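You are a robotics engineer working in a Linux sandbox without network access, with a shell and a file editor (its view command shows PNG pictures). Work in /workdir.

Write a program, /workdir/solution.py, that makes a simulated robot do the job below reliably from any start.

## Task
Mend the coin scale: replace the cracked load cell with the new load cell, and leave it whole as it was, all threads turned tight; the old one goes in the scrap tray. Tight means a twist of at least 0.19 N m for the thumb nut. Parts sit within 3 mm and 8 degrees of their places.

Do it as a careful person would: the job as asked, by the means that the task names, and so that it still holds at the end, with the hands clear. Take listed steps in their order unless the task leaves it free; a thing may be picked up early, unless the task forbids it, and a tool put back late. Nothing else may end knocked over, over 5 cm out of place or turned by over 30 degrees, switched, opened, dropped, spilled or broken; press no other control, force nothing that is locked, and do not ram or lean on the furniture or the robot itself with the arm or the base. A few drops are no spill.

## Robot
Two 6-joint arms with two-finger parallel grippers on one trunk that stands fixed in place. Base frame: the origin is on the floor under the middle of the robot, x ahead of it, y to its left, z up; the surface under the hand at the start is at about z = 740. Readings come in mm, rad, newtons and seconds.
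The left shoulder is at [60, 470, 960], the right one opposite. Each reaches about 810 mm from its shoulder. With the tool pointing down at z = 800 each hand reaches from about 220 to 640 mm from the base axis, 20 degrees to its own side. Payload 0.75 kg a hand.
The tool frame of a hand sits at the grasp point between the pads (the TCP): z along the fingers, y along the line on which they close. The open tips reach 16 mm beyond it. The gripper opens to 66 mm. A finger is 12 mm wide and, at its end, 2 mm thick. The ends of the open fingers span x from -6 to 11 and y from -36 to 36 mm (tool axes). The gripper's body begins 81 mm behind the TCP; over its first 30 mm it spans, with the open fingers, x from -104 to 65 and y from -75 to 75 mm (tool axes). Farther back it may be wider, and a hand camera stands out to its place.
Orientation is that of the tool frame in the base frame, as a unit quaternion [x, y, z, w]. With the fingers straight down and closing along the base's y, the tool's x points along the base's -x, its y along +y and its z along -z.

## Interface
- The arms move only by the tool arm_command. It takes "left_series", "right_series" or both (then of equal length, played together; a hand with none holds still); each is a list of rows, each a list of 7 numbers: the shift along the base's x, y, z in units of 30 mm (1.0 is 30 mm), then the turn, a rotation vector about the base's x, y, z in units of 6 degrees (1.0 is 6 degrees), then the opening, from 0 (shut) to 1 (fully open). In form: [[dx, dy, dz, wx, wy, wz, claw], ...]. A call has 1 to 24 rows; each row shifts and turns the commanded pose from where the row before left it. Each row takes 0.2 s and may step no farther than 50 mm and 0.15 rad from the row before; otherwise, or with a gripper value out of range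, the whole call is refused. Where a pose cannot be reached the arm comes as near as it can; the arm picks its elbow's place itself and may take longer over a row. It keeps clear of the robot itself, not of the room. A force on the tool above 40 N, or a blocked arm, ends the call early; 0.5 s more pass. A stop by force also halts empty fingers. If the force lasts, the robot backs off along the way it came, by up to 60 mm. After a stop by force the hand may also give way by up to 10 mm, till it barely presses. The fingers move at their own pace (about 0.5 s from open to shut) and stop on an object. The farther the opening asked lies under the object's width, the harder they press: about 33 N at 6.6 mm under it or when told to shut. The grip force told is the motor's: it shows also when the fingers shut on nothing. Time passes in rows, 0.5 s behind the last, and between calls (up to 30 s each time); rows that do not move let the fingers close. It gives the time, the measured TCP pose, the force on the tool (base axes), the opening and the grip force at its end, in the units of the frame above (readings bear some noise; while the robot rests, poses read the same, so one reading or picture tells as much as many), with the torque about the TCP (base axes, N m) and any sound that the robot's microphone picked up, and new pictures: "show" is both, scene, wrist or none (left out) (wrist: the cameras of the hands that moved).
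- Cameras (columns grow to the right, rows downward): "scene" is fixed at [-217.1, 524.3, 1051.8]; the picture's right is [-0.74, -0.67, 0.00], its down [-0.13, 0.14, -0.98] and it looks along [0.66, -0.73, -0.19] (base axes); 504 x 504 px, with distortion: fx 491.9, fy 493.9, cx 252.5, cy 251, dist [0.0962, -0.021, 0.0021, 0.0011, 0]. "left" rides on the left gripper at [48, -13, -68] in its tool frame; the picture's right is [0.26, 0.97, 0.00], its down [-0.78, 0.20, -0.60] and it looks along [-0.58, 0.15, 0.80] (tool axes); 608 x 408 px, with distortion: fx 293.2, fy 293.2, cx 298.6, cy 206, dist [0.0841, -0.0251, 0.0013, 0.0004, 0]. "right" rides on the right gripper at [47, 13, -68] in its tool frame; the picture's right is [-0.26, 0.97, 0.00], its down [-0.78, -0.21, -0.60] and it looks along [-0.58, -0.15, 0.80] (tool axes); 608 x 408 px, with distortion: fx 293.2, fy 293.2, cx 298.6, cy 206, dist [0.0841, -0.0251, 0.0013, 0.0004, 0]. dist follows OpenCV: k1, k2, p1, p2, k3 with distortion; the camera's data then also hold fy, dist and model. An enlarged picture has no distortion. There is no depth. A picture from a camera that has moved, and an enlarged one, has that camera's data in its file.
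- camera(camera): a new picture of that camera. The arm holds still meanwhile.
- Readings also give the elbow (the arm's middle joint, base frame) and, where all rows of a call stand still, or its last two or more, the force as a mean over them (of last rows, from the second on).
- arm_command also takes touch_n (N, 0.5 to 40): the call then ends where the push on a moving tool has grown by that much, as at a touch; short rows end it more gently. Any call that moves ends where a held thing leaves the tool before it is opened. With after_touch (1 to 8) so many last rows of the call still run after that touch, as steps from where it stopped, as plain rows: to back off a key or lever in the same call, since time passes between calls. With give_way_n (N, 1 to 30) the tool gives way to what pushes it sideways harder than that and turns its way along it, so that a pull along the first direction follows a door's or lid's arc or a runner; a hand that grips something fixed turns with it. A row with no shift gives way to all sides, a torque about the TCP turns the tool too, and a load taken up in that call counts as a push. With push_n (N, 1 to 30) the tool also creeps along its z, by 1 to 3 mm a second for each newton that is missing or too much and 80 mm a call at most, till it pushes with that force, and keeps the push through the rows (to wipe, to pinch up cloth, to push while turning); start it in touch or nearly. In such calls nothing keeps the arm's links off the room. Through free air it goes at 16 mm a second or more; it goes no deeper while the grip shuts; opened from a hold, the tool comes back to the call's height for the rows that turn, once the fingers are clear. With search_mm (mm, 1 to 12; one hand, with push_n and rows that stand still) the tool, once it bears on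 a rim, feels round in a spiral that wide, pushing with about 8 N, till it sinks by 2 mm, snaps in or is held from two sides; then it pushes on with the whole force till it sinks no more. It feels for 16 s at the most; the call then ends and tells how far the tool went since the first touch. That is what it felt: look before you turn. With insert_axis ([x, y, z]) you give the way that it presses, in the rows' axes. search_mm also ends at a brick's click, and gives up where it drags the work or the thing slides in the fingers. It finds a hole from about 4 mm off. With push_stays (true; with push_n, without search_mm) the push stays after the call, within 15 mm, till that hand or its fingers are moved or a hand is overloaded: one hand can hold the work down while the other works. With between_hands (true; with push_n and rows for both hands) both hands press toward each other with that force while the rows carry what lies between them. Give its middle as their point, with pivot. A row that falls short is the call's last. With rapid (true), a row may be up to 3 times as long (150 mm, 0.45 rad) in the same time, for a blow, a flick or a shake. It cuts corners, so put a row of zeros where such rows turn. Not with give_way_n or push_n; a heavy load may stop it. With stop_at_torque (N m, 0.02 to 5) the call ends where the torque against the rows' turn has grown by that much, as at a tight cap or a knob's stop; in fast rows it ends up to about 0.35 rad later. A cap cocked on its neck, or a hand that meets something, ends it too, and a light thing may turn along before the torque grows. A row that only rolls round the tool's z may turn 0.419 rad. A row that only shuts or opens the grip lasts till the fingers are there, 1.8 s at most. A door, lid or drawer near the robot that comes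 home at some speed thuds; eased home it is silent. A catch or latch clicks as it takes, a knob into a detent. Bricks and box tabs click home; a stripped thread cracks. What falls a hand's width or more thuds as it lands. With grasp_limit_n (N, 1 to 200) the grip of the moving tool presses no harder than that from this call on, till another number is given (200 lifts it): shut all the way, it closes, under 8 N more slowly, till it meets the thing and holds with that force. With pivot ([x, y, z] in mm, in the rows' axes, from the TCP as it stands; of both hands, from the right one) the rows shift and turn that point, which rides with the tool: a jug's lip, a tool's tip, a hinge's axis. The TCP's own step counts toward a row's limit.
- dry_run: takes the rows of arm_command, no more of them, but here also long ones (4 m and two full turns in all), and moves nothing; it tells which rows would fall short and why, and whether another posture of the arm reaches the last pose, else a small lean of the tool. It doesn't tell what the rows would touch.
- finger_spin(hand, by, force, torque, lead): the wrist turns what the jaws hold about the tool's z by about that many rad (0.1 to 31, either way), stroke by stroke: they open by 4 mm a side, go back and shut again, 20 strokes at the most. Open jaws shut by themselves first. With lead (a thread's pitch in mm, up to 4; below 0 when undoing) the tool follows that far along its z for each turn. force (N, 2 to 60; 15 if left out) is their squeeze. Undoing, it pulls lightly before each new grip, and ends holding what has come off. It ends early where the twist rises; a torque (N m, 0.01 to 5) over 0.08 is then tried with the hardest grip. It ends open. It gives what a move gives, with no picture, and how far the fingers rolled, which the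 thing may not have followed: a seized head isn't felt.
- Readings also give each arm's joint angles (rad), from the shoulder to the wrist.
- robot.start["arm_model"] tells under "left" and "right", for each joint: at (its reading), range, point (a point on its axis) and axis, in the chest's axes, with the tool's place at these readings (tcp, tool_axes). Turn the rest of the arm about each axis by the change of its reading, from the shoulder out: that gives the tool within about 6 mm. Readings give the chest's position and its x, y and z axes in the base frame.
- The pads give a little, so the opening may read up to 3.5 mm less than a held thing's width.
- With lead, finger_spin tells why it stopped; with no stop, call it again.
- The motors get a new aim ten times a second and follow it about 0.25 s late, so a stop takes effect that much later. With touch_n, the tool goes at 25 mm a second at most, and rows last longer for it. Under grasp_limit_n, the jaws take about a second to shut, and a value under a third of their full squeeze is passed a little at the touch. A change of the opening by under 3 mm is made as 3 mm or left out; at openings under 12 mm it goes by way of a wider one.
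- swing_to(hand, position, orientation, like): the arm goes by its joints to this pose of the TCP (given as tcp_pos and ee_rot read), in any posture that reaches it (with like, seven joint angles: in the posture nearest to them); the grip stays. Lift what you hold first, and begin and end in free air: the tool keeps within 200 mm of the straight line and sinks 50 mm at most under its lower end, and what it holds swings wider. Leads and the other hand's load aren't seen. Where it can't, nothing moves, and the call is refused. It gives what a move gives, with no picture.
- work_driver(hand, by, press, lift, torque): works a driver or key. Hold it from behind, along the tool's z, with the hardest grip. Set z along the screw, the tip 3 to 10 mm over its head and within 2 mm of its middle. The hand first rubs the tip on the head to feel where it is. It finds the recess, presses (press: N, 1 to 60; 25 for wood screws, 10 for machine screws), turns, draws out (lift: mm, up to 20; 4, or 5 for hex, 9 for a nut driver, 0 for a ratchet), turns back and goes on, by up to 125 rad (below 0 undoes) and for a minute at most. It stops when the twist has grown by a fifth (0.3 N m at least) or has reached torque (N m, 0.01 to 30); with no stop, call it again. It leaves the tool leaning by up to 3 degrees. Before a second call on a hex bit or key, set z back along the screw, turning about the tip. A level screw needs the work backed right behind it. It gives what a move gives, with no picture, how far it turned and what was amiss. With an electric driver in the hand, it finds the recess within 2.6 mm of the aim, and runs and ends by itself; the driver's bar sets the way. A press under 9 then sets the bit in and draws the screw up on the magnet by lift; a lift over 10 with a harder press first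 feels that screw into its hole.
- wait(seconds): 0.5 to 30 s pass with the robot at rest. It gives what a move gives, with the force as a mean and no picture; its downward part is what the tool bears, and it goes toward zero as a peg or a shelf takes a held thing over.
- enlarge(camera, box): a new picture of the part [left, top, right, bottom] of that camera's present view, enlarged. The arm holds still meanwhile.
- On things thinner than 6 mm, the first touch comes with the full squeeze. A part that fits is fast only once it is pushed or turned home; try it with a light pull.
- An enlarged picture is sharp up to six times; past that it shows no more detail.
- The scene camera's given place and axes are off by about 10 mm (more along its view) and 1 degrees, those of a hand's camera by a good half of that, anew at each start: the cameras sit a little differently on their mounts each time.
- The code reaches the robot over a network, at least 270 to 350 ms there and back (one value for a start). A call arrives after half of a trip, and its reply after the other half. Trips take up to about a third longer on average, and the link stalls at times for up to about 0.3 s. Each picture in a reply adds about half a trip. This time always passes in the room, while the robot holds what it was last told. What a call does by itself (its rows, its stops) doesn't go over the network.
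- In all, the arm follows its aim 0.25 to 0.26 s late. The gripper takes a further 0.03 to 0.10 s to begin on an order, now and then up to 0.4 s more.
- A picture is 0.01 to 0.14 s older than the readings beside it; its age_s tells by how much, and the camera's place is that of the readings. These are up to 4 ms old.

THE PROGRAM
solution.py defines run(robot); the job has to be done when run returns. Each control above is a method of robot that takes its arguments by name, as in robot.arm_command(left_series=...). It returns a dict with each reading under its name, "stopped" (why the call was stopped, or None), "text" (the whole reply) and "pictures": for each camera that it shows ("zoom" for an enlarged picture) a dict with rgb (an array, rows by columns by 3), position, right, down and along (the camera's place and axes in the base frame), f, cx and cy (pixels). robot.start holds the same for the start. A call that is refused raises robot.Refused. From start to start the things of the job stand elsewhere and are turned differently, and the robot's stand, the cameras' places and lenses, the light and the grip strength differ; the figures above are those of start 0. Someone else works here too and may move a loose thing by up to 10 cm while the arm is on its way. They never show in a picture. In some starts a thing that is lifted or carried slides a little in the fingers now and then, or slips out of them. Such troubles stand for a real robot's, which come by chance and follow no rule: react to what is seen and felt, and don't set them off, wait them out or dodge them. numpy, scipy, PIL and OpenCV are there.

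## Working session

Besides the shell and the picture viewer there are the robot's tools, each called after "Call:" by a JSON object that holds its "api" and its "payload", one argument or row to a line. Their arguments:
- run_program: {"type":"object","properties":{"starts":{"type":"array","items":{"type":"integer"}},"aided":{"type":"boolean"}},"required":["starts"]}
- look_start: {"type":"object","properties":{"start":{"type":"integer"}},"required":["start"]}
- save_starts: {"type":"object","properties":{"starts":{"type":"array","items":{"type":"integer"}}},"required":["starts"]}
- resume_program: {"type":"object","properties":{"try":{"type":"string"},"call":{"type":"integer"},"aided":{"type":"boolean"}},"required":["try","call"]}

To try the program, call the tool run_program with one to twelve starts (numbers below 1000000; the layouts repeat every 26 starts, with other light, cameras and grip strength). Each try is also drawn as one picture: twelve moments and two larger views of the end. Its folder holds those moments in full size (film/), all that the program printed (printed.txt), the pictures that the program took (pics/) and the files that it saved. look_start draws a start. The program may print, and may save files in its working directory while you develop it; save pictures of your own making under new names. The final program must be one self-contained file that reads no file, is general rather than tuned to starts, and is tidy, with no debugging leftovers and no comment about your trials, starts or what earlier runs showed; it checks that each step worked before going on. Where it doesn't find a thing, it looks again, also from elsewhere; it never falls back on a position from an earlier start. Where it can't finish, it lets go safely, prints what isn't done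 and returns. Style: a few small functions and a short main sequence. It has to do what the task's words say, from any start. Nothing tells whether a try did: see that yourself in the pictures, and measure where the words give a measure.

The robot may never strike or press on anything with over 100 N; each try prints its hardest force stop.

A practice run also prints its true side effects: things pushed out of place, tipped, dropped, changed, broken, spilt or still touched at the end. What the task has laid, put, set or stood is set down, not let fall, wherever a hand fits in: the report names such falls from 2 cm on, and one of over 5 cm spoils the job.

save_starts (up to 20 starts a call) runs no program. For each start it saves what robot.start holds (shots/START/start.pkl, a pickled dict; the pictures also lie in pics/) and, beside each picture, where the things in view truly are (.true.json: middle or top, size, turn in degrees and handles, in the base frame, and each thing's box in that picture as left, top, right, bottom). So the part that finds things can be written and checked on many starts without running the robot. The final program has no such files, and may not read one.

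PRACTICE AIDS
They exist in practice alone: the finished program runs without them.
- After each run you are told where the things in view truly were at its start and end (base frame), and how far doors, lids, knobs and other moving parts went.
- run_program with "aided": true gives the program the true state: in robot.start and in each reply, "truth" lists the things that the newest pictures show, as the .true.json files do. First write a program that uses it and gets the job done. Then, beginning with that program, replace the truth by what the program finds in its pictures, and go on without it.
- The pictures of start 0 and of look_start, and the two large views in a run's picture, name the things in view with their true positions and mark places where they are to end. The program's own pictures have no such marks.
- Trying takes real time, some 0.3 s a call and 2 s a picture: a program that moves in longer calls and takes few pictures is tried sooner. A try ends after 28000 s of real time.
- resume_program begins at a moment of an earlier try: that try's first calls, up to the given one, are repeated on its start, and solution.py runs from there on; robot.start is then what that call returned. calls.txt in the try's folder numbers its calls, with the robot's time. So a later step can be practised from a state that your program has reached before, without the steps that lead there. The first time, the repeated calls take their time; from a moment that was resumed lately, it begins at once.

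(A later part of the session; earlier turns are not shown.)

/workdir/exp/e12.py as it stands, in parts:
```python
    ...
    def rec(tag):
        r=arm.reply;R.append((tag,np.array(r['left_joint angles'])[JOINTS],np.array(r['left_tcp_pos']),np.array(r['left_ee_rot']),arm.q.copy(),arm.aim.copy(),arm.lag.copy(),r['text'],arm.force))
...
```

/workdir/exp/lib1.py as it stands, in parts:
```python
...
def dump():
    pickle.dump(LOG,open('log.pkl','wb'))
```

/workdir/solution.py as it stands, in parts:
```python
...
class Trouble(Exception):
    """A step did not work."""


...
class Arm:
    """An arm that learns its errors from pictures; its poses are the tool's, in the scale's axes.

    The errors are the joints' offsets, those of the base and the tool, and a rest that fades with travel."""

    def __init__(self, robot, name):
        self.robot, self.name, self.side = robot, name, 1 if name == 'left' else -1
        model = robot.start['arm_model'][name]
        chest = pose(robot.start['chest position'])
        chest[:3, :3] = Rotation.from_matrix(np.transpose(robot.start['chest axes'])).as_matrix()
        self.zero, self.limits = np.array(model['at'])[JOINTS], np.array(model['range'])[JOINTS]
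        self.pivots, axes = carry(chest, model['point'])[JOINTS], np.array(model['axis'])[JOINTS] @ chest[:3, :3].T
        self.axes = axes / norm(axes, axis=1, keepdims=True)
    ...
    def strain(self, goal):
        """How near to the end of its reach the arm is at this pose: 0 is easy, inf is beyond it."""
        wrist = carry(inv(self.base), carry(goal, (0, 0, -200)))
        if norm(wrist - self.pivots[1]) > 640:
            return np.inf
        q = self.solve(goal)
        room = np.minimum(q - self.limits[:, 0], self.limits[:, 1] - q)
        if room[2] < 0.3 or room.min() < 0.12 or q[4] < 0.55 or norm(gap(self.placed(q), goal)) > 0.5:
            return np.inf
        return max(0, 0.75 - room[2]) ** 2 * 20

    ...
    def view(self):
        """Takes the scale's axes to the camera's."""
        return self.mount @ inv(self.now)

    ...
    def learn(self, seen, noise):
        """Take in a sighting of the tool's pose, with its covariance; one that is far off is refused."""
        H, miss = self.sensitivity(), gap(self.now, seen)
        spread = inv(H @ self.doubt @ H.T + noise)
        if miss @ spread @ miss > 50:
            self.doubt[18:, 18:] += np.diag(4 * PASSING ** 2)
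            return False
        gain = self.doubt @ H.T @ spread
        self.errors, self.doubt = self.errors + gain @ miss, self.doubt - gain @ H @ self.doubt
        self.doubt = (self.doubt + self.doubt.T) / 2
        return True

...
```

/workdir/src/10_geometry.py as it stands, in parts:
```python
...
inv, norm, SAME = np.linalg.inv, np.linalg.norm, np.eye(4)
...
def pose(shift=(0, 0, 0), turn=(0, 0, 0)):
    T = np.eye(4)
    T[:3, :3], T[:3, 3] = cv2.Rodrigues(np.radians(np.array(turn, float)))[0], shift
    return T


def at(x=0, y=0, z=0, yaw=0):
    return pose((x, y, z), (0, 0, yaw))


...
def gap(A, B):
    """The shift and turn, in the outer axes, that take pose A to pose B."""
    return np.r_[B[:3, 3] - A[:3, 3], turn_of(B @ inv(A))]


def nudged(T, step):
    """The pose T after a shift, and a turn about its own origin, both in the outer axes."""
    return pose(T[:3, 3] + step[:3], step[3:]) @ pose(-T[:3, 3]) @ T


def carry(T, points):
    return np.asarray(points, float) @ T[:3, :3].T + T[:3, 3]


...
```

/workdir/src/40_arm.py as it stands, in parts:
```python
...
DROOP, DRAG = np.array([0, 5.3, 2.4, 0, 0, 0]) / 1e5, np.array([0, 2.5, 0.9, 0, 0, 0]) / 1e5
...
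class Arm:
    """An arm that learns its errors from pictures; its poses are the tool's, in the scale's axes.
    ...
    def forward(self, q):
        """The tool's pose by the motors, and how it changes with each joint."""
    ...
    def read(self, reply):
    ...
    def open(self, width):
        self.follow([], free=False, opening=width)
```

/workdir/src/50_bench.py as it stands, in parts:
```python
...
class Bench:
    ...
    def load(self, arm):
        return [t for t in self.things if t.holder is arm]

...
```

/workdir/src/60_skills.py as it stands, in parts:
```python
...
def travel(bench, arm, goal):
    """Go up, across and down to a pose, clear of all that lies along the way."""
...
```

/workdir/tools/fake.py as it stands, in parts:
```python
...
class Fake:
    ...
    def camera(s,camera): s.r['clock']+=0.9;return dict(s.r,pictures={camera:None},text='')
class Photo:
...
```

```bash
cd /workdir; python3 - <<'E'
import pickle,numpy as np
np.set_printoptions(suppress=True,precision=4,linewidth=200)
s=pickle.load(open('shots/0/start.pkl','rb'))
for k,v in s['arm_model']['left'].items(): print(k);print(np.array(v))
for k,v in s['arm_model']['right'].items(): print(k);print(np.array(v))
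print([k for k in s])
print(s['text'][:1500])
E
cat tools/dev.py | head -50; grep -n "DONE" runs/020_start49/log.txt
```

```text
at
[1.0399 0.1431 0.0002 1.3036 0.0021 1.7167 1.0369]
range
[[-3.0543  3.0543]
 [-1.8151  1.2217]
 [ 0.      0.    ]
 [ 0.0349  3.1067]
 [-3.0543  3.0543]
 [-1.8326  2.1991]
 [-3.0543  3.0543]]
point
[[ 60.  470.  -48.1]
 [ 60.  470.    0. ]
 [ 60.  470.    0. ]
 [111.5 382.3 288.4]
 [212.  211.1 313.2]
 [262.3 125.6 325.6]
 [260.9 127.4 220.9]]
axis
[[ 0.      0.     -1.    ]
 [ 0.8623  0.5064  0.    ]
 [ 0.      0.      0.    ]
 [ 0.8623  0.5064  0.    ]
 [-0.5025  0.8557 -0.1238]
 [ 0.8624  0.5061 -0.0022]
 [ 0.0129 -0.0178  0.9998]]
slides
[False False False False False False False]
tcp
[259.8 129.1 125.9]
tool_axes
[[-0.9999  0.0023  0.0122]
 [ 0.0025  0.9998  0.0177]
 [-0.0121  0.0178 -0.9998]]
at
[0.8908 0.2089 0.0002 1.3687 0.0002 1.5853 0.8868]
range
[[-3.0543  3.0543]
 [-1.8151  1.2217]
 [ 0.      0.    ]
 [ 0.0349  3.1067]
 [-3.0543  3.0543]
 [-1.8326  2.1991]
 [-3.0543  3.0543]]
point
[[  60.  -470.   -48. ]
 [  60.  -470.     0. ]
 [  60.  -470.     0. ]
 [ 135.8 -376.3  281.1]
 [ 261.5 -220.8  279.7]
 [ 324.4 -143.   279. ]
 [ 323.  -144.8  174.3]]
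axis
[[ 0.      0.      1.    ]
 [-0.7776  0.6288  0.    ]
 [ 0.      0.      0.    ]
 [-0.7776  0.6288  0.    ]
 [ 0.6288  0.7776 -0.0069]
 [-0.7776  0.6288  0.0002]
 [-0.0137 -0.0165 -0.9998]]
slides
[False False False False False False False]
tcp
[ 321.7 -146.3   79.4]
tool_axes
[[-0.9999 -0.0032  0.0129]
 [-0.0034  0.9999 -0.0165]
 [-0.0129 -0.0165 -0.9998]]
['stopped', 'text', 'clock', 'left_tcp_pos', 'left_ee_rot', 'left_contact_force', 'left_moment', 'left_gripper_width', 'left_grasp_force', 'left_joint angles', 'left_elbow', 'right_tcp_pos', 'right_ee_rot', 'right_contact_force', 'right_moment', 'right_gripper_width', 'right_grasp_force', 'right_joint angles', 'right_elbow', 'chest position', 'chest axes', 'pictures', 'arm_model']
clock: 0.0
left_tcp_pos: [259.6, 129.0, 1085.9]
left_ee_rot: [0.001, 1.0, 0.009, -0.006]
left_contact_force: [-0.9, -0.1, 0.2]
left_moment: [-0.03, -0.05, 0.02]
left_gripper_width: 66.0
left_grasp_force: 0.2
left_joint angles: [1.04, 0.143, 0.0, 1.304, 0.002, 1.717, 1.037]
left_elbow: [111.9, 382.1, 1248.2]
right_tcp_pos: [321.7, -146.2, 1039.6]
right_ee_rot: [-0.002, 1.0, -0.008, -0.006]
right_contact_force: [-0.2, -0.1, -0.2]
right_moment: [0.0, 0.04, 0.02]
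right_gripper_width: 66.0
right_grasp_force: 0.1
right_joint angles: [0.89, 0.209, 0.0, 1.368, 0.0, 1.585, 0.887]
right_elbow: [135.9, -376.1, 1240.9]
chest position: [-0.2, -0.0, 960.1]
chest axes: [[1.0, 0.0, 0.0], [0.0, 1.0, 0.0], [0.0, 0.0, 1.0]]
import sys,glob,pickle,json,os
_src=''.join(open(f).read()+'\n\n' for f in sorted(glob.glob('/workdir/src/*.py')))
exec(compile(_src,'srcall','exec'))
np.set_printoptions(suppress=True,precision=2,linewidth=200)
def draw(photo,items,k=2,gamma=0.8,crop=None):
    im=((photo.rgb[...,::-1]/255.)**gamma*255).astype(np.uint8)
    im=cv2.resize(im,None,fx=k,fy=k,interpolation=cv2.INTER_CUBIC)
    cols=[(0,0,255),(0,255,255),(255,0,255),(255,255,0),(0,255,0),(255,128,0),(255,255,255)]
    for i,it in enumerate(items):
        shape,T=it[:2];bl=it[2] if len(it)>2 else ()
        _,px,n,w=photo.outline(shape,T,bl)
        for p in (px+0.5)*k-0.5: cv2.circle(im,tuple(np.round(p*16).astype(int)),12,cols[i%7],-1,cv2.LINE_AA,4)
    if crop: im=im[crop[1]*k:crop[3]*k,crop[0]*k:crop[2]*k]
    return im
def tile(ims,n,out='/workdir/tmp/a.png'):
    H=max(i.shape[0] for i in ims); W=max(i.shape[1] for i in ims)
    ims=[cv2.copyMakeBorder(i,0,H-i.shape[0],0,W-i.shape[1],0) for i in ims]
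    while len(ims)%n: ims.append(ims[0]*0)
    cv2.imwrite(out,np.vstack([np.hstack(ims[i:i+n]) for i in range(0,len(ims),n)]))
def label(im,t):
    im=np.ascontiguousarray(im);cv2.putText(im,str(t),(5,20),0,0.6,(0,0,0),4);cv2.putText(im,str(t),(5,20),0,0.6,(0,255,255),1);return im
def rectify(photo,T,o,ex,ey,rx,ry,k=8,grid=10,gamma=0.8):
    """plane o+a*ex+b*ey of the frame T (->camera)"""
    a=np.arange(rx[0],rx[1],1/k);b=np.arange(ry[1],ry[0],-1/k)
    A,B=np.meshgrid(a,b);P=np.array(o)+A.reshape(-1,1)*ex+B.reshape(-1,1)*ey
    uv=photo.project(carry(T,P)).astype(np.float32).reshape(*A.shape,2)
    im=cv2.remap(((photo.rgb[...,::-1]/255.)**gamma*255).astype(np.uint8),uv[...,0],uv[...,1],cv2.INTER_CUBIC)
    ov=im.copy()
    for g in np.arange(np.ceil(rx[0]/grid)*grid,rx[1],grid):
        u=int(round((g-rx[0])*k));cv2.line(ov,(u,0),(u,im.shape[0]),(0,0,255),1);cv2.putText(im,'%g'%g,(u+2,12),0,0.4,(0,255,255),1);cv2.putText(ov,'%g'%g,(u+2,12),0,0.4,(0,255,255),1)
    for g in np.arange(np.ceil(ry[0]/grid)*grid,ry[1],grid):
        v=int(round((ry[1]-g)*k));cv2.line(ov,(0,v),(im.shape[1],v),(0,0,255),1);cv2.putText(im,'%g'%g,(2,v-2),0,0.4,(0,255,255),1);cv2.putText(ov,'%g'%g,(2,v-2),0,0.4,(0,255,255),1)
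    return cv2.addWeighted(im,0.6,ov,0.4,0)
def TT(p,R):
    T=np.eye(4);T[:3,:3]=R;T[:3,3]=p;return T
def merge(items):
    class S(Shape):
        def __init__(s): pass
    m=S();m.planes=[];m.corners=[]
    m.points=np.vstack([carry(T,s.points) for s,T in items]);m.steps=np.vstack([s.steps@T[:3,:3].T for s,T in items]);m.normals=np.vstack([s.normals@T[:3,:3].T for s,T in items]);m.sharp=np.concatenate([s.sharp for s,T in items])
    for s,T in items: m.planes+=[p@inv(T) for p in s.planes]
    return m
def lock(ph,shape,T0,c=(0,50,60),bl=(),spread=[20,20,20,5,5,5],reach=70):
    best=None;c=carry(T0,[c])[0]
    for dz in (-15,0,15):
      for rz in (-4,0,4):
        T=pose(c/norm(c)*dz+c,(0,0,rz))@pose(-c)@T0;sc,sh=scan(ph,shape,T,bl,reach,3)
        T=pose(np.r_[sh*c[2]/ph.focus[0],0])@T
        r=settle([(ph,shape,bl,SAME)],T,T0,spread,widths=(8,6,4,3,2,2,1.4,1,1))
        if best is None or r[1]>best[1]: best=r
77:[56 119s] DONE 1 put_aside coin scoop
98:[72 149s] DONE 2 put_aside scoop carrier
184:[116 252s] DONE 3 unscrew thumb nut
351:[205 456s] DONE 4 unscrew thumb nut
373:[221 482s] DONE 5 put_aside clamp plate
399:[241 519s] DONE 6 scrap cracked load cell
437:[265 560s] DONE 7 refit new load cell
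484:[295 601s] DONE 8 refit clamp plate
652:[388 800s] DONE 9 screw_on thumb nut
766:[456 923s] DONE 10 screw_on thumb nut
833:[492 980s] DONE 11 tighten thumb nut
1040:[627 1166s] DONE 12 refit scoop carrier
1114:[673 1229s] DONE 13 refit coin scoop
```

```bash
cd /workdir; sed -n 1,12p runs/020_start49/calls.txt | cut -c1-400; cat tmp/a3.py; cat tmp/a4.py; cat tmp/a6.py
```

```text
1 4.9 s arm_command
2 9.8 s arm_command
3 14.0 s arm_command
4 15.7 s arm_command
5 16.0 s camera
6 17.6 s arm_command
7 17.9 s camera
8 19.6 s arm_command
9 19.9 s camera
10 20.8 s camera
11 26.1 s arm_command
12 26.4 s camera
exec(open('/workdir/tools/dev.py').read())
np.set_printoptions(formatter={'float':lambda v:'%5.1f'%v})
for d in sorted(glob.glob('/workdir/runs/020_*')):
    if not os.path.exists(d+'/log.pkl'): continue
    L=pickle.load(open(d+'/log.pkl','rb'))
    for h in ('left','right'):
        M=[e for e in L if e['kind']=='move' and e['hand']==h];A=[];y=[];E=[];k=0
        for e in M:
            if e['stop'] or e['q'][2]<0.4 or (e['free'] and norm((e['J']@(e['q']-e['goal']))[:3])>14): break
            k+=e['free']
            if k>10 and e['free'] and e['n']>3 and (np.abs(e['lag'])>0.9)[1:3].all():
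                lev=e['J'][2];u=e['q']-e['aim']+DROOP*lev+e['lag']*(PLAY+DRAG*abs(lev))
                Ji=inv(e['J']);B=np.eye(6);B[3:,3:]=e['T'][:3,:3]
                A.append(np.c_[Ji@B*1000,-np.diag(DROOP*lev)[:,1:3]*1000,-np.diag(e['lag']*(PLAY+DRAG*abs(lev)))*1000]);y.append(u*1000);E.append(e['q'][2])
        if len(y)<12: continue
        A=np.array(A);y=np.array(y);E=np.array(E);X=A.reshape(-1,A.shape[2]);p=np.linalg.solve(X.T@X+np.diag([.1]*6+[10]*8),X.T@y.ravel());r=y-A@p
        print(d[-2:],h[0],'%3d'%len(y),'c',p[:6],'droop',p[6:8],'fric',p[8:],'raw',np.sqrt((y**2).mean(0)),'res',r.std(0),'e<.7 %d'%(E<.7).sum(),r[E<.7].std(0)[1:3] if (E<.7).sum()>2 else '')
exec(open('/workdir/tools/dev.py').read())
np.set_printoptions(formatter={'float':lambda v:'%5.1f'%v})
L=pickle.load(open(glob.glob('/workdir/runs/%s*'%sys.argv[1])[0]+'/log.pkl','rb'));h=sys.argv[2]
S=pickle.load(open('/workdir/shots/0/start.pkl','rb'))
pq=None
for e in L:
    if e['kind']=='move' and e['hand']==h and int(sys.argv[3])<=e['call']<=int(sys.argv[4]):
        lev=e['J'][2];u=e['q']-e['aim']+DROOP*lev+e['lag']*(PLAY+DRAG*abs(lev))
        W=carry(e['T'],[(0,0,-200)])[0]-[60,470*(1 if h=='left' else -1),960];n=W/norm(W)
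        Jw=e['J'][:3]+np.cross(np.radians(e['J'][3:]).T,-200*e['T'][:3,2]).T
        r=n@Jw@u
        print(e['call'],'n%-2d'%e['n'],'el %4.0f'%(e['q'][2]*1000),'R %.1f'%norm(W),'rad %5.2f'%r,'u',u*1000,'lag',e['lag'][1:3],'cart',e['J']@u,'w%.0f'%e['width'],'F' if e['free'] else '',e['stop'] or '')
exec(open('/workdir/tools/dev.py').read())
np.set_printoptions(formatter={'float':lambda v:'%5.1f'%v})
for d in sorted(glob.glob('/workdir/runs/020_*')+glob.glob('/workdir/runs/019_*')):
    if not os.path.exists(d+'/log.pkl'): continue
    L=pickle.load(open(d+'/log.pkl','rb'))
    for h in ('left','right'):
        M=[e for e in L if e['kind']=='move' and e['hand']==h];k=0
        for p,e,n in zip(M,M[1:],M[2:]):
            if e['stop'] and not n['stop'] and n['free'] and 'force' not in e['stop'] and k<4:
                k+=1;lev=e['J'][2]
                miss=n['J']@(n['q']-n['goal']);off=e['J']@(e['aim']-e['q'])
                print(d[-10:],h[0],e['call'],e['stop'][-75:-50],'believed',off,'real',off+miss-n['J']@(p['sag']+0*n['sag'])*0,'droop',e['J']@(DROOP*lev),'sag',(e['J']@p['sag'])[:3])
```

```bash
cd /workdir; cat > tmp/b1.py <<'E'
exec(open('/workdir/tools/dev.py').read())
np.set_printoptions(formatter={'float':lambda v:'%6.1f'%v})
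S=pickle.load(open('/workdir/shots/0/start.pkl','rb'))
for d in sorted(glob.glob('/workdir/runs/020_*')):
    if not os.path.exists(d+'/log.pkl'): continue
    L=pickle.load(open(d+'/log.pkl','rb'))
    for h in ('left','right'):
        M=[e for e in L if e['kind']=='move' and e['hand']==h];R=[];k=0
        for e in M:
            if e['stop'] or e['q'][2]<0.4 or (e['free'] and norm((e['J']@(e['q']-e['goal']))[:3])>14): break
            k+=e['free']
            if k>10:
                J=e['J'];tau=J[:3].T@e['F']/1000+np.radians(J[3:]).T@e['M']
                R.append(np.r_[(e['aim']-e['q'])*1000,tau,J[2],e['lag']])
        if len(R)<20: continue
        R=np.array(R);out=[]
        for j in range(6):
            X=np.c_[R[:,6+j],R[:,12+j]/100*(j in(1,2)),np.ones(len(R))];p=np.linalg.lstsq(X,R[:,j],rcond=None)[0]
            out.append('%6.1f %4.1f %5.1f r%4.1f'%(*p,(R[:,j]-X@p).std()))
        print(d[-2:],h[0],'%3d'%len(R),' |'.join(out))
E
python3 tmp/b1.py
```

```text
40 l 173   -7.9  0.0  -2.5 r 4.2 |  -3.4 -0.1 -22.5 r11.6 |   1.6 -1.6 -12.4 r14.1 |   5.4  0.0   0.6 r 5.3 |  -3.8  0.0   4.0 r10.1 |-111.3  0.0  -2.6 r 5.3
40 r 516   -2.1  0.0   2.0 r 3.6 |  -4.5  1.8 -11.1 r11.6 |  -1.2 17.3  27.8 r15.0 |   0.6  0.0  -5.7 r 4.5 |  -2.3  0.0  12.0 r10.8 | -58.7  0.0   7.9 r 5.3
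41 l  58   -0.3  0.0   0.6 r 1.6 |  -0.4  8.2  18.1 r11.7 |  -0.8 -26.8 -85.8 r13.4 |  -5.8  0.0  -1.2 r 2.4 |  -1.0  0.0   1.2 r 9.0 |-104.5  0.0   4.7 r 5.9
41 r  26   -7.5  0.0   0.9 r 5.4 |  -5.0  3.8  -1.8 r10.1 |  -3.5  0.8  -4.4 r 9.8 |  -1.2  0.0   0.8 r 4.6 |  -1.6  0.0   3.1 r 6.1 |-142.7  0.0  -2.0 r 5.7
42 l 299   -4.3  0.0   1.0 r 3.8 |  -2.6 -5.5 -48.7 r13.7 |  -2.4 19.1  38.9 r15.4 |  -6.0  0.0  -0.3 r 5.2 |   0.4  0.0   5.4 r10.3 | -84.0  0.0   3.4 r 5.4
42 r  40   -1.8  0.0  -0.6 r 4.0 |  -6.5  1.4 -19.7 r 9.7 |  -4.7  2.3   5.4 r 6.7 |   1.4  0.0   0.3 r 4.0 |  -1.8  0.0  -1.5 r 5.9 | -86.1  0.0   1.0 r 5.3
44 l  66   -5.9  0.0   1.2 r 3.2 |  -0.3  4.4   0.2 r10.3 |  -0.1 -20.0 -62.0 r10.9 |   4.7  0.0   1.4 r 4.6 |  -2.9  0.0  -0.0 r 8.5 | -95.6  0.0   2.5 r 6.4
44 r 102   -5.6  0.0   2.2 r 6.1 |  -1.0  2.1  -8.9 r10.0 |  -3.7  4.2   4.9 r 6.0 |   2.7  0.0   0.4 r 3.5 |  -1.0  0.0   2.7 r 5.3 |-115.5  0.0   3.7 r 5.4
45 l  78   -4.6  0.0  -3.2 r 7.2 |  13.0  3.6  -9.4 r 8.0 |  -3.6 -0.3  -9.2 r 6.1 |   0.6  0.0   1.0 r 2.9 |  -1.0  0.0   6.0 r 4.8 |-128.2  0.0   0.6 r 5.8
45 r 266   -3.9  0.0  -3.2 r 5.7 |  -1.3  3.5  -2.5 r10.9 |  -2.4 -12.0 -38.9 r 9.7 |  -2.1  0.0   0.1 r 3.7 |  -1.3  0.0   0.5 r 8.6 |-107.7  0.0  -3.9 r 7.4
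46 l 185   -5.4  0.0  -0.5 r 6.1 |   2.4 -0.8 -26.6 r15.7 |  -3.1 32.9  86.2 r17.6 |   5.4  0.0   1.6 r 4.8 |   0.7  0.0   5.6 r12.7 |-109.3  0.0   4.9 r 5.4
46 r  52   -1.3  0.0  -0.2 r 4.8 |  -4.9  2.0  -1.6 r 8.3 |  -8.0  7.6   8.6 r 6.9 |  -2.3  0.0   1.0 r 2.0 |   4.0  0.0   4.0 r 5.8 | -95.4  0.0  -0.2 r 4.4
48 l 186   -1.9  0.0  -0.9 r 3.0 |  -5.2  4.6   3.7 r 8.7 |  -2.9  3.2  -3.8 r 7.7 |  -1.2  0.0   1.3 r 3.5 |  -2.3  0.0   5.2 r 7.3 |-110.0  0.0   1.1 r 6.1
49 l 243   -4.2  0.0   0.9 r 3.2 |  -1.9 -3.4 -34.1 r15.2 |  -4.5 17.3  26.4 r17.1 |  -1.7  0.0   0.3 r 2.9 |   1.4  0.0  10.5 r10.5 | -93.4  0.0  -1.1 r 4.9
49 r  47   -2.8  0.0  -1.7 r 4.5 |  -4.5  3.3  -7.8 r10.1 |  -2.1 -2.7  -6.6 r 6.2 |   6.8  0.0   1.9 r 4.5 |  -1.1  0.0  -3.5 r 5.4 | -55.3  0.0  -0.0 r 6.0
50 l  74   -5.9  0.0  -0.3 r 2.9 |  -0.0 32.9 152.2 r12.2 |  -0.4 -142.1 -404.7 r15.2 |  -1.4  0.0   0.8 r 3.5 |  -2.5  0.0 -10.7 r12.0 |-108.4  0.0  -0.8 r 6.8
50 r 147   -2.0  0.0  -1.9 r 5.6 |  -1.1  2.4  -5.1 r 9.7 |  -4.0 -6.9 -27.1 r 9.7 |  -4.0  0.0  -0.3 r 3.1 |   0.4  0.0   4.8 r 8.5 |-106.0  0.0   1.3 r 4.5
51 l 171   -6.5  0.0  -1.1 r 3.7 |  -3.2  3.1  -5.4 r12.2 |  -1.2 -20.2 -55.8 r13.4 |   0.1  0.0   0.9 r 5.8 |  -2.3  0.0  -5.3 r 9.5 |-109.7  0.0  -4.8 r 6.0
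51 r 119   -8.1  0.0  -0.3 r 6.3 |  -3.0  2.6  -9.7 r10.4 |  -3.1 -4.6 -16.8 r 7.9 |  -3.2  0.0   0.9 r 3.2 |  -1.5  0.0   4.1 r 6.9 |-112.3  0.0   2.5 r 5.3
```

```bash
cd /workdir; cat > tmp/b2.py <<'E'
exec(open('/workdir/tools/dev.py').read())
np.set_printoptions(formatter={'float':lambda v:'%6.1f'%v})
L=pickle.load(open(glob.glob('/workdir/runs/%s*'%sys.argv[1])[0]+'/log.pkl','rb'));h=sys.argv[2]
for e in L:
    if e['kind']=='move' and e['hand']==h and int(sys.argv[3])<=e['call']<=int(sys.argv[4]):
        J=e['J'];tau=J[:3].T@e['F']/1000+np.radians(J[3:]).T@e['M'];lev=J[2]
        print('%3d'%e['call'],'n%-2d'%e['n'],'el %4.0f'%(e['q'][2]*1000),'off',(e['aim']-e['q']-DROOP*lev)*1000,'lag',' '.join('%2d'%round(v) for v in e['lag']),'tau*10',tau*10,'F',e['F'],'w%.0f'%e['width'],'F' if e['free'] else '',(e['stop'] or '')[:20])
E
python3 tmp/b2.py 020_start49 right 1 75; python3 tmp/b2.py 020_start49 left 240 300
```

```text
  2 n20 el 2324 off [  -8.5   -4.8    2.2    0.5    4.5   -8.8] lag -1 -1  1 -1 -1 -1 tau*10 [   2.9   -2.1  -12.2    2.7   -5.7    0.5] F [   2.9    1.9    1.3] w66 F 
  3 n17 el 1415 off [   5.9   11.8   -6.4    2.1   -0.9    1.5] lag  1  1 -1  1  1  1 tau*10 [  -0.9    4.5   18.7   -0.8   11.9   -0.1] F [  -3.9   -4.7   -1.2] w66 F 
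 11 n10 el  969 off [   6.3   14.0   -5.7    0.5   -0.2    8.5] lag  1  1 -1  1  1  1 tau*10 [   5.7   10.5   23.5    0.2   16.7   -0.6] F [  -5.5   -6.7   -1.7] w66 F 
 13 n16 el 1510 off [  -6.4  -15.5   16.6    2.1  -10.5   -8.5] lag -1 -1  1 -1 -1 -1 tau*10 [   0.5    5.2  -10.8    0.5   -9.3    0.2] F [   3.5    4.0   -1.6] w66 F 
 15 n14 el 1303 off [  -7.9   18.8  -17.0    0.6    8.6  -14.1] lag -1  1 -1 -1  1 -1 tau*10 [   0.8    5.7   20.5    3.0   13.3    0.7] F [  -6.2   -3.5   -0.9] w66 F 
 17 n10 el 1355 off [  -6.3  -15.1   10.7    5.7   -1.5    8.4] lag -1 -1  1  1  1  1 tau*10 [   5.8   -0.1  -15.8    1.6  -12.7   -0.4] F [   4.6    4.2    0.0] w66 F 
 19 n8  el 1758 off [   7.1  -15.5   11.9   -0.6   -4.0   11.7] lag  1 -1  1  1 -1  1 tau*10 [  -6.4    0.7  -18.8   -3.4  -12.6   -0.7] F [   6.3    2.9    0.3] w66 F 
 21 n17 el 2314 off [  -4.9   -4.2    4.3   -0.3   -0.8   -3.9] lag -1 -1  1 -1 -1 -1 tau*10 [   0.2   -1.9  -15.8    0.6   -9.1    0.5] F [   4.4    0.7    1.0] w66 F 
 41 n21 el  807 off [   3.5   18.4  -13.0    3.3    8.1  -10.6] lag  1  1 -1 -1  1 -1 tau*10 [   3.6   11.3   23.3    1.9   18.3    0.3] F [  -7.1   -6.3   -0.6] w66 F 
 43 n2  el  792 off [  -7.3   10.4   22.5    6.3  -11.4   -9.7] lag -1  1  1  1 -1 -1 tau*10 [  -4.5   -9.4   -4.5   -1.6    0.9    0.5] F [   0.5   -0.5    1.8] w66 F 
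 44 n1  el  787 off [  -0.3    8.7    7.7    4.4   -9.5   -4.8] lag  0  1  0  0  1 -1 tau*10 [   1.0   11.6   24.2    0.8   19.2    0.4] F [  -7.2   -7.0   -0.4] w66 F 
 46 n3  el  830 off [  -3.0   10.3   24.1    4.6  -16.7   -0.7] lag  0  1  1  1 -1  0 tau*10 [  -2.4  -15.1   -7.3   -1.1    0.9    0.4] F [   0.2   -0.3    2.8] w66 F 
 47 n1  el  825 off [  -0.4   11.6   10.6    2.1   -9.3    4.4] lag  0  1  0  0  0  1 tau*10 [   0.9   10.4   20.3    0.3   15.2    0.0] F [  -5.7   -5.6   -0.3] w66 F 
 48 n1  el  823 off [  -1.2   11.5    8.2    5.6  -10.3    0.9] lag  0  1  0  0  0  1 tau*10 [  -1.4   12.0   24.4   -0.5   18.6   -0.5] F [  -6.6   -7.2   -0.2] w66 F 
 50 n5  el  771 off [  -0.2  -21.4    2.6    4.4   -3.6   -0.7] lag  0 -1 -1  0  1  0 tau*10 [   1.5   21.2    7.5    0.0   -4.1   -0.4] F [   1.1    1.4   -4.1] w56  
 52 n14 el 1630 off [  -4.5   11.9    7.3    6.6   -5.8   -1.1] lag -1  1  1 -1 -1  1 tau*10 [   2.7   -1.7   -0.9    0.9    0.4   -0.4] F [  -0.1    0.5    0.5] w56 F 
 54 n7  el 1652 off [  -8.3   16.3    4.5    8.5   -1.5  -13.9] lag -1  1  1  1 -1 -1 tau*10 [  -0.3  -21.0  -10.9    0.5    0.6   -0.6] F [   0.3   -0.1    4.8] w56  
 55 n3  el 1649 off [   1.3  -11.9   -7.3    3.9    4.4   -6.8] lag  0 -1 -1  1  1 -1 tau*10 [  -0.9   14.5    8.6    0.4    0.3    0.5] F [  -0.3   -0.2   -3.2] w66 F 
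 57 n13 el 2305 off [ -11.6  -11.9   15.5    1.9   -3.6    3.1] lag -1 -1  1  1  1  1 tau*10 [   2.2   -1.8  -12.4    1.8   -7.5    0.0] F [   3.3    1.3    0.7] w66 F 
244 n19 el 1523 off [   6.3   20.3  -14.9    1.8   18.6   -7.3] lag  1  1  1 -1 -1 -1 tau*10 [   0.6   -7.2   -6.7    0.3   -1.5    0.7] F [   0.8   -0.9    1.3] w36 F 
246 n3  el 1536 off [  -5.4   13.2    2.5    3.2    1.6   -5.9] lag -1  1  1  1 -1 -1 tau*10 [  -2.4  -10.7   -6.2   -0.5    0.4    0.6] F [   0.6    0.1    2.4] w36 F 
247 n1  el 1535 off [   0.5    8.2  -12.1   -1.4    5.5    3.2] lag  0  0  0 -1  1  1 tau*10 [   4.3    5.3   18.6    1.0   10.7   -0.8] F [  -5.1    2.6    0.7] w36 F 
249 n3  el 1543 off [   3.8   12.8   -4.3   -1.7   12.0    7.6] lag  1  1  1 -1 -1  1 tau*10 [  -1.8   -6.3   -6.2   -1.0   -1.6   -0.8] F [   1.3   -0.2    1.0] w36 F 
250 n1  el 1544 off [   0.6    5.4  -14.2   -8.0   10.3   12.0] lag  0  0  0 -1  1  1 tau*10 [   1.8   11.7   15.5   -0.0    5.9   -0.5] F [  -3.1    1.8   -1.3] w36 F 
251 n1  el 1545 off [  -0.8    2.9  -13.5   -3.0   11.5    7.4] lag  0  0  0 -1 -1  1 tau*10 [   1.3    6.6    8.3    0.1    3.9   -0.6] F [  -1.4    0.8   -0.6] w36 F 
253 n6  el 1532 off [   0.2  -17.8  -12.9   -2.9    7.8    9.1] lag  0 -1 -1 -1  1  1 tau*10 [  -1.4   20.9    9.5   -2.0   -2.4   -0.8] F [   0.3    0.4   -4.9] w21  
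255 n20 el  647 off [   5.8   14.1    2.8    2.5    2.2   -4.3] lag  1  1  1  1 -1 -1 tau*10 [  -1.2   -5.3   -4.7   -0.2   -2.1    0.7] F [   1.0   -1.0    0.7] w21 F 
257 n3  el  684 off [   6.5    4.2   -7.0    0.4    7.3    1.2] lag  1  0  1  0 -1  0 tau*10 [  -8.6   -3.2  -14.7   -3.3  -14.9   -0.6] F [   6.3   -4.8   -1.3] w21 F 
260 n4  el  698 off [  -0.8   25.6  -26.0   -0.4   21.5   -2.7] lag  0  1  0  0 -1 -1 tau*10 [   0.2   -5.4   -6.0    0.4   -3.4   -0.0] F [   1.4   -1.6    0.5] w21  
262 n3  el  715 off [   0.7   28.1  -14.3    2.3   11.9   -6.7] lag  0  1  1  0 -1 -1 tau*10 [  -4.7  -48.5  -21.9   -0.0    3.3    0.2] F [  -0.1    1.3    8.8] w21  
264 n3  el  707 off [  -0.1   10.6  -52.4    2.2   31.6    3.3] lag  0 -1 -1 -1  1  1 tau*10 [  -0.4    6.3   -3.5   -0.2   -7.6   -0.5] F [   2.7   -2.8   -1.9] w34 F 
266 n19 el 1543 off [  -3.8   15.3   -0.5    3.2    7.2   -2.8] lag -1  1  1 -1 -1  1 tau*10 [  -2.4   -6.2   -4.9   -1.1   -0.7   -0.3] F [   0.9    0.2    1.2] w42 F 
268 n2  el 1528 off [   7.7   14.9  -16.8    2.0   12.7   -4.7] lag  1  1 -1  0  1  0 tau*10 [  -5.1    3.2   13.6   -1.5    8.9    0.4] F [  -3.2    2.7    1.0] w42 F 
269 n1  el 1529 off [  -0.6    7.2  -15.9    9.9   12.6  -10.7] lag  0  0  0  1  1 -1 tau*10 [  -1.8    8.6   12.9   -0.2    6.4    0.7] F [  -2.5    1.5   -0.6] w42 F 
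271 n2  el 1528 off [   5.8   12.2   -5.9   -1.1   12.4    3.2] lag  1  1  1 -1 -1  1 tau*10 [  -2.5  -10.9   -8.0   -1.4   -1.0   -0.8] F [   1.3    0.1    2.1] w42 F 
272 n1  el 1527 off [  -0.6  -10.8  -13.4   -2.4   14.6    0.5] lag  0 -1  0 -1  1  1 tau*10 [  -0.6    9.4   -4.4   -0.7   -6.1   -0.3] F [   3.0   -1.3   -3.2] w42 F 
273 n1  el 1527 off [   1.1    5.9  -14.2    2.5   14.8   -1.3] lag  0  0  0 -1  1  1 tau*10 [  -1.7    3.0    5.3   -0.6    2.6   -0.4] F [  -1.0    1.0   -0.1] w42 F 
275 n8  el 1515 off [   1.7  -17.0  -15.6    6.2    7.3  -11.9] lag  0 -1 -1  1  1 -1 tau*10 [   0.6   21.7   10.4    0.8   -1.3    0.0] F [   0.1   -0.2   -4.8] w27  
277 n14 el  658 off [   6.4   19.3  -31.8    2.7   18.2    0.9] lag  1  1 -1  1  1  1 tau*10 [  -2.9   17.4   28.4   -1.1   23.0   -0.3] F [  -7.7    8.8   -0.8] w27 F 
279 n2  el  715 off [  -3.6  -17.3   -0.0    7.1    0.6  -12.4] lag -1 -1  1  1 -1 -1 tau*10 [   1.2    0.1  -22.7    0.5  -25.6    1.1] F [   8.8   -9.7   -2.6] w27 F 
281 n1  el  724 off [   1.3    3.9  -23.3    3.3   18.3  -10.1] lag  0  0  0  1 -1 -1 tau*10 [  -4.3   -0.3  -14.7   -1.5  -16.2    0.4] F [   6.3   -5.6   -1.6] w27 F 
282 n1  el  727 off [   1.5  -13.3  -18.0   -0.9    9.5   -6.4] lag  0 -1  0  0  1  0 tau*10 [   2.8   13.0   -3.5    1.3  -11.7    0.6] F [   3.4   -4.4   -3.5] w27 F 
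283 n1  el  746 off [   1.8   15.6  -33.2    2.2   18.4   -1.6] lag  0  0  0 -1 -1  0 tau*10 [   0.2   25.5   27.2   -0.6   15.3   -0.5] F [  -5.5    5.8   -2.9] w27 F 
285 n1  el  745 off [   1.5    3.8  -13.8    2.4    9.2   -4.2] lag  0  0  0  0 -1  0 tau*10 [   4.6   -1.2  -13.6    1.3  -14.2   -0.5] F [   4.6   -5.8   -1.2] w27 F 
286 n1  el  738 off [   0.6   -1.1   -7.7    2.1    7.5   -4.9] lag  0  0  0  0 -1  0 tau*10 [   1.1    2.5  -12.2    0.4  -14.9    0.0] F [   5.2   -5.7   -1.9] w27 F 
287 n1  el  747 off [   1.9    3.9  -23.8   -2.1   20.9   -2.5] lag  0  0  0 -1  0  0 tau*10 [  -2.1   -0.2  -15.3   -0.8  -16.5   -0.1] F [   6.3   -6.0   -1.6] w27 F 
290 n4  el  751 off [   0.5   16.6  -17.9    4.7   14.0   -6.1] lag  0  1  0  0 -1  0 tau*10 [  -7.8   -5.2   -8.2   -2.9   -5.8   -0.3] F [   3.3   -1.4    0.3] w27  
292 n6  el  766 off [   1.6   19.1   -3.6    2.1    1.4   -6.0] lag  0  1  1  0 -1  0 tau*10 [  -5.4  -27.9   -9.6   -2.9    5.8   -0.1] F [  -0.8    2.2    5.6] w27  
294 n2  el  751 off [   0.1   -0.5  -33.1    1.9   18.8   -2.9] lag  0 -1 -1  0  1  0 tau*10 [   3.3   17.9    3.3    1.3   -6.7   -0.0] F [   1.8   -2.7   -3.8] w40 F 
296 n17 el 1528 off [   6.7   17.1   -2.4   -2.7    6.5    7.1] lag  1  1  1 -1 -1  1 tau*10 [   1.1  -10.3   -6.5   -0.7   -0.4   -0.2] F [   0.2   -0.5    2.1] w40 F 
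298 n2  el 1534 off [   8.3   13.3    2.5   -3.3    0.0    5.5] lag  1  1  1 -1 -1  1 tau*10 [  -2.4   -5.8   -6.9   -2.0   -2.1   -0.4] F [   1.5   -0.7    0.8] w40 F 
300 n2  el 1543 off [   3.2   13.9   -5.5   -1.6    8.9    3.1] lag  0  1  1 -1 -1  1 tau*10 [  -2.4   -5.3    5.0   -1.3    5.0   -0.9] F [  -1.4    2.4    2.1] w40 F 
```

```bash
cd /workdir; cat > tmp/b3.py <<'E'
# build a dataset of real command increments from the 020 logs
exec(open('/workdir/tools/dev.py').read())
D=[]
for d in sorted(glob.glob('/workdir/runs/020_*')):
    if not os.path.exists(d+'/log.pkl'): continue
    L=pickle.load(open(d+'/log.pkl','rb'))
    for h in ('left','right'):
        M=[e for e in L if e['kind']=='move' and e['hand']==h]
        if len(M)<10: continue
        # rebuild the kinematics from a logged T and J
        class Rb: start=pickle.load(open('/workdir/shots/0/start.pkl','rb'))
        arm=Arm(Rb,h);off=M[0]['T'][:3,3]-arm.forward(M[0]['q'])[0][:3,3]
        uns=0.7;sag=np.zeros(6);prev=None;seq=[]
        for e in M:
            if e['q'][2]<0.35 or np.abs(e['sag']).max()>0.0399: break
            if e['stop']: pre=e['aim'];uns=0.7
            elif e['free']:
                missed=(e['sag']-sag)/(0.2*(1-uns));pre=e['aim']+uns*missed;uns*=0.6
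            else: pre=e['aim']
            sag=e['sag']
            inc=None if prev is None else gap(arm.forward(prev)[0],arm.forward(pre)[0])
            seq.append(dict(inc=inc,pre=pre,q=e['q'],goal=e['goal'],lag=e['lag'],free=e['free'],stop=e['stop'],n=e['n'],F=e['F'],call=e['call'],w=e['width'],opts=e['opts']))
            prev=e['aim']
        print(d[-2:],h,len(seq),len(M),off,sum(bool(s['stop']) for s in seq))
        D.append((d[-2:],h,seq))
pickle.dump(D,open('/workdir/tmp/seqs.pkl','wb'))
E
python3 tmp/b3.py; rm -rf old/src_e; cp -r src old/src_e
```

```text
40 left 183 293 [ 0.16  0.04 -0.09] 0
40 right 529 529 [ 0.31  0.01 -0.23] 1
41 left 70 383 [ 0.   -0.04 -0.1 ] 0
41 right 36 270 [ 0.21  0.01 -0.16] 0
42 left 330 330 [ 0.08 -0.09 -0.12] 4
42 right 50 50 [ 0.37 -0.16 -0.11] 0
43 right 101 101 [ 0.56  0.02 -0.19] 1
44 left 76 172 [ 0.02  0.   -0.11] 0
44 right 112 112 [ 0.22  0.03 -0.28] 0
45 left 88 88 [0.21 0.21 0.02] 0
45 right 276 276 [ 0.54  0.12 -0.03] 0
46 left 195 226 [0.02 0.03 0.  ] 0
46 right 62 162 [ 0.18  0.05 -0.07] 0
48 left 245 289 [ 0.01  0.12 -0.21] 9
48 right 21 21 [ 0.5  -0.01 -0.32] 0
49 left 198 352 [ 0.06 -0.1  -0.18] 0
49 right 57 57 [ 0.42 -0.09 -0.28] 0
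50 left 77 232 [ 0.21  0.13 -0.23] 0
50 right 157 157 [ 0.52  0.   -0.36] 0
51 left 181 347 [-0.25  0.41  0.15] 0
51 right 129 129 [0.46 0.31 0.02] 0
```

```bash
cd /workdir; cat > src/40_arm.py <<'E'
# ---------------------------------------------------------------- an arm

# The joints are base, shoulder, elbow, forearm, wrist and tool; they turn about the z or y of the link before.
JOINTS, AXES, KINK = [0, 1, 3, 4, 5, 6], (2, 1, 1, 2, 1, 2), np.array([0, 1, -1, 0, 0, 0]) * np.arctan(0.2)
# By how much the soft joints yield to weight and to friction (rad; DROOP and DRAG for each mm of lever).
DROOP, DRAG = np.array([0, 5.3, 2.4, 0, 0, 0]) / 1e5, np.array([0, 2.5, 0.9, 0, 0, 0]) / 1e5
PLAY = np.array([5.2, 0, 3.4, 1.2, 0.3, 4.5]) / 1000
# How unsure the commanded pose (mm, degrees), the joints' further sag (rad) and their share of friction are.
AIM, SAG, RUB = np.array([2, 2, 4, 0.4, 0.4, 0.6]), np.array([1, 2, 2, 1, 1, 1]) / 1000, np.full(6, 0.3)
# How far the true pose may be from that by the motors: for good, and till the arm has moved on.
LASTING = np.r_[0.03, 0.015, 0.015, 0.05, 0.05, 0.05, 30, 30, 10, 0.4, 0.4, 5, 1.2, 1.2, 1.2, 0.4, 0.4, 0.4]
PASSING = np.r_[1, 1, 1, 0.25, 0.25, 0.25]
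# A fine move aims the fingertips and their yaw, with the shoulder and the wrist's joints alone.
FINE = np.array([[1, 0, 0, 0, -0.35, 0], [0, 1, 0, 0.35, 0, 0], [0, 0, 1, 0, 0, 0], [0, 0, 0, 0, 0, 1]])
NIMBLE = [1, 3, 4, 5]


class Trouble(Exception):
    """A step did not work."""


def skew(v):
    return np.array([[0, -v[2], v[1]], [v[2], 0, -v[0]], [-v[1], v[0], 0]])


def kalman(doubt, H, noise, miss):
    """The correction that a measurement asks for, the doubt that remains, and how surprising it was."""
    spread = inv(H @ doubt @ H.T + noise)
    gain = doubt @ H.T @ spread
    doubt = doubt - gain @ H @ doubt
    return gain @ miss, (doubt + doubt.T) / 2, miss @ spread @ miss


class Linkage:
    """An arm's geometry by its motors, in the base's axes."""

    def __init__(self, start, name):
        model, self.side = start['arm_model'][name], 1 if name == 'left' else -1
        self.shoulder = pose(start['chest position']) @ pose(model['point'][1])
        self.upper, self.fore, self.hand = norm(np.diff([*np.array(model['point'])[[1, 3, 5]], model['tcp']], axis=0), axis=1)
        self.limits = np.array(model['range'])[JOINTS] + KINK[:, None]

    def angles(self, reading):
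        return np.array(reading)[JOINTS] * np.where(np.array(AXES) == 2, -self.side, 1) + KINK

    def forward(self, q):
        """The tool's pose, and how it changes with each joint."""
        T, frames = self.shoulder, []
        for axis, angle, length in zip(AXES, np.degrees(q), (0, self.upper, self.fore, 0, 0, self.hand)):
            frames.append((T[:3, axis], T[:3, 3]))
            T = T @ pose(turn=SAME[axis, :3] * angle) @ pose((0, 0, length))
        axes, pivots = np.moveaxis(frames, 1, 0)
        return T, np.vstack([np.cross(axes, T[:3, 3] - pivots).T, np.degrees(axes).T])

    def inverse(self, T):
        """The joint angles for a pose of the tool, or for the nearest that does not stretch the arm straight."""
        x, y, z = carry(T, (0, 0, -self.hand)) - self.shoulder[:3, 3]
        a, b = self.upper, self.fore
        bend = np.arccos(np.clip((x * x + y * y + z * z - a * a - b * b) / (2 * a * b), -0.85, 0.95))
        yaw, pitch = np.arctan2(y, x), np.arctan2(np.hypot(x, y), z) - np.arctan2(b * np.sin(bend), a + b * np.cos(bend))
        M = (at(yaw=np.degrees(yaw)) @ pose(turn=(0, np.degrees(pitch + bend), 0))).T @ T
        return np.array([yaw, pitch, bend, np.arctan2(M[1, 2], M[0, 2]), np.arccos(M[2, 2]), np.arctan2(M[2, 1], -M[2, 0])])


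class Arm(Linkage):
    """An arm that learns its errors from pictures; its poses are the tool's, in the scale's axes.

    The errors are the joints' offsets, those of the base and the tool, and a rest that fades with travel.
    From where its joints come to rest it also learns what it has to ask of them."""

    def __init__(self, robot, name):
        super().__init__(robot.start, name)
        self.robot, self.name, self.opening, self.mount = robot, name, 66, None
        self.base, self.errors, self.doubt = np.eye(4), np.zeros(24), np.diag(np.r_[LASTING, PASSING] ** 2)
        self.sag, self.rub, self.lag = np.zeros(6), np.ones(6), np.zeros(6)
        self.slack = np.diag(np.r_[AIM, SAG, RUB] ** 2)
        self.q = self.angles(robot.start[name + '_joint angles'])
        self.read(robot.start)
        self.aim = self.aim_for(self.q)

    def placed(self, q, errors=None):
        offsets, base, tool, rest = (self.errors if errors is None else errors).reshape(4, 6)
        return nudged(pose(base[:3], base[3:]) @ self.base @ self.forward(q + offsets)[0] @ pose(tool[:3], tool[3:]), rest)

    def solve(self, goal):
        offsets, base, tool, rest = self.errors.reshape(4, 6)
        goal = inv(pose(base[:3], base[3:]) @ self.base) @ nudged(goal, -rest) @ inv(pose(tool[:3], tool[3:]))
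        return self.inverse(goal) - offsets

    def solve_fine(self, goal):
        q = np.r_[self.q[:3], self.solve(goal)[3:]]
        for _ in range(3):
            turned = np.kron(np.eye(2), self.base[:3, :3])
            q[NIMBLE] += np.linalg.solve((FINE @ turned @ self.forward(q)[1])[:, NIMBLE], FINE @ gap(self.placed(q), goal))
        return q

    def strain(self, goal):
        """How near to the end of its reach the arm is at this pose: 0 is easy, inf is beyond it."""
        q = self.solve(goal)
        if q[2] < 0.33 or q[2] > 2.5 or q[4] < 0.55 or np.minimum(q - self.limits[:, 0], self.limits[:, 1] - q).min() < 0.12:
            return np.inf
        return max(0, 0.8 - q[2]) ** 2 * 20

    @property
    def now(self):
        return self.placed(self.q)

    @property
    def view(self):
        """Takes the scale's axes to the camera's."""
        return self.mount @ inv(self.now)

    def read(self, reply):
        told = pose(reply[self.name + '_tcp_pos'], Rotation.from_quat(reply[self.name + '_ee_rot']).as_rotvec(True))
        q = self.angles(reply[self.name + '_joint angles'])
        T, J = self.forward(q)
        q = q + kalman(np.eye(6) * 0.0006 ** 2, J, np.diag(np.repeat([0.15, 0.055], 3) ** 2), gap(T, told))[0]
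        fade = np.r_[np.ones(18), np.full(6, np.exp(-0.02 - norm(q - self.q) / 0.4))]
        self.errors = self.errors * fade
        self.doubt = self.doubt * np.outer(fade, fade) + np.diag(
            np.r_[LASTING * 0.003, PASSING] ** 2 * (1 - fade[-1] ** 2))
        self.slack[6:12, 6:12] += np.diag(SAG ** 2) * norm((q - self.q)[:3])
        self.q, self.reply, self.width = q, reply, reply[self.name + '_gripper_width']
        self.force, self.moment = (np.array(reply[self.name + k]) for k in ('_contact_force', '_moment'))

    def sensitivity(self):
        steps = np.diag(np.r_[LASTING, PASSING] / 100)
        return np.column_stack([gap(self.now, self.placed(self.q, self.errors + s)) / s.sum() for s in steps])

    def learn(self, seen, noise):
        """Take in a sighting of the tool's pose, with its covariance; one that is far off is refused."""
        step, doubt, surprise = kalman(self.doubt, self.sensitivity(), noise, gap(self.now, seen))
        if surprise > 50:
            self.doubt[18:, 18:] += np.diag(4 * PASSING ** 2)
            return False
        self.errors, self.doubt = self.errors + step, doubt
        return True

    def photo(self):
        return Photo(self.robot.camera(camera=self.name)['pictures'][self.name])

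    def friction(self, q):
        return self.lag * (PLAY + DRAG * np.abs(self.forward(q)[1][2]))

    def aim_for(self, q):
        """The pose to ask for so that the soft joints come to rest at q."""
        return self.forward(q + DROOP * self.forward(q)[1][2] + self.sag + self.rub * self.friction(q))[0]

    def adapt(self, goal):
        """Learn from how the joints have missed the angles they were sent to."""
        T, J = self.forward(self.q)
        axes, back = np.eye(6), inv(J)
        axes[3:, 3:] = T[:3, :3]
        H = np.c_[back @ axes, -np.eye(6), -np.diag(self.friction(goal))]
        noise = np.diag(np.where(np.abs(self.lag) > 0.5, 0.002, 0.05) ** 2) + 0.2 * back[:, :3] @ back[:, :3].T
        step, self.slack, _ = kalman(self.slack, H, noise, self.q - goal)
        self.aim, self.sag, self.rub = nudged(self.aim, axes @ step[:6]), self.sag + step[6:12], self.rub + step[12:]

    def halt(self):
        """A stop sets the commanded pose anew, to about where it bears the arm's weight."""
        self.aim = self.forward(self.q + 0.7 * DROOP * self.forward(self.q)[1][2])[0]
        self.slack[:6, :6] += np.diag(AIM ** 2)
E
cat > tmp/b4.py <<'E'
import glob,pickle,sys
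exec(''.join(open(f).read()+'\n\n' for f in sorted(glob.glob('/workdir/src/*.py'))[:4]))
np.set_printoptions(suppress=True,precision=2,linewidth=200)
# geometry check
for r in ('022','023'):
    R,S=pickle.load(open(glob.glob(f'/workdir/runs/{r}*/rec.pkl')[0],'rb'))
    k=Linkage(S,'left');E=[]
    for tag,j,p,quat,*_ in R:
        jj=np.zeros(7);jj[JOINTS]=j;q=k.angles(jj);told=pose(p,Rotation.from_quat(quat).as_rotvec(True))
        E.append(np.r_[gap(k.forward(q)[0],told),(k.inverse(k.forward(q)[0])-q)*1000])
    print(k.upper,k.fore,k.hand,np.mean(E,0),np.std(E,0))
for h in('left','right'):
  E=[]
  for f in glob.glob('/workdir/shots/*/start.pkl'):
    S=pickle.load(open(f,'rb'));k=Linkage(S,h);q=k.angles(S[h+'_joint angles'])
    E.append(np.r_[gap(k.forward(q)[0],pose(S[h+'_tcp_pos'],Rotation.from_quat(S[h+'_ee_rot']).as_rotvec(True))),k.upper,k.fore,k.hand,np.abs(np.array(S['chest axes'])-np.eye(3)).max()*1000,S['chest position'],k.shoulder[:3,3]])
  print(h,len(E),np.mean(E,0),'\n',np.std(E,0))
E
python3 tmp/b4.py
```

```text
305.8575485418007 299.97323213913603 199.6529238453572 [  0.12   0.12   0.35  -0.01  -0.04   0.06   0.   -30.44  61.48  -0.01 -31.05  -0.1 ] [ 0.32  0.28  0.35  0.05  0.06  0.05  0.   38.18 77.12  0.02 38.94  0.14]
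305.8575485418007 299.97323213913603 199.6529238453572 [-0.01  0.1   0.33 -0.01 -0.    0.04  0.   -0.    0.    0.   -0.    0.  ] [0.28 0.34 0.41 0.08 0.06 0.05 0.   0.   0.   0.   0.   0.  ]
left 40 [ -0.23   0.31   0.18   0.02  -0.03   0.04 305.86 300.01 199.74   0.13   0.01   0.   959.98  60.02 470.   959.98] 
 [0.29 0.27 0.33 0.07 0.06 0.06 0.03 0.04 0.03 0.19 0.12 0.09 0.09 0.12 0.09 0.09]
right 40 [  -0.23   -0.29    0.2    -0.03   -0.05   -0.01  305.86  300.    199.75    0.13    0.01    0.    959.98   60.02 -470.    959.98] 
 [0.23 0.28 0.24 0.06 0.06 0.07 0.02 0.04 0.03 0.19 0.12 0.09 0.09 0.12 0.09 0.09]
```

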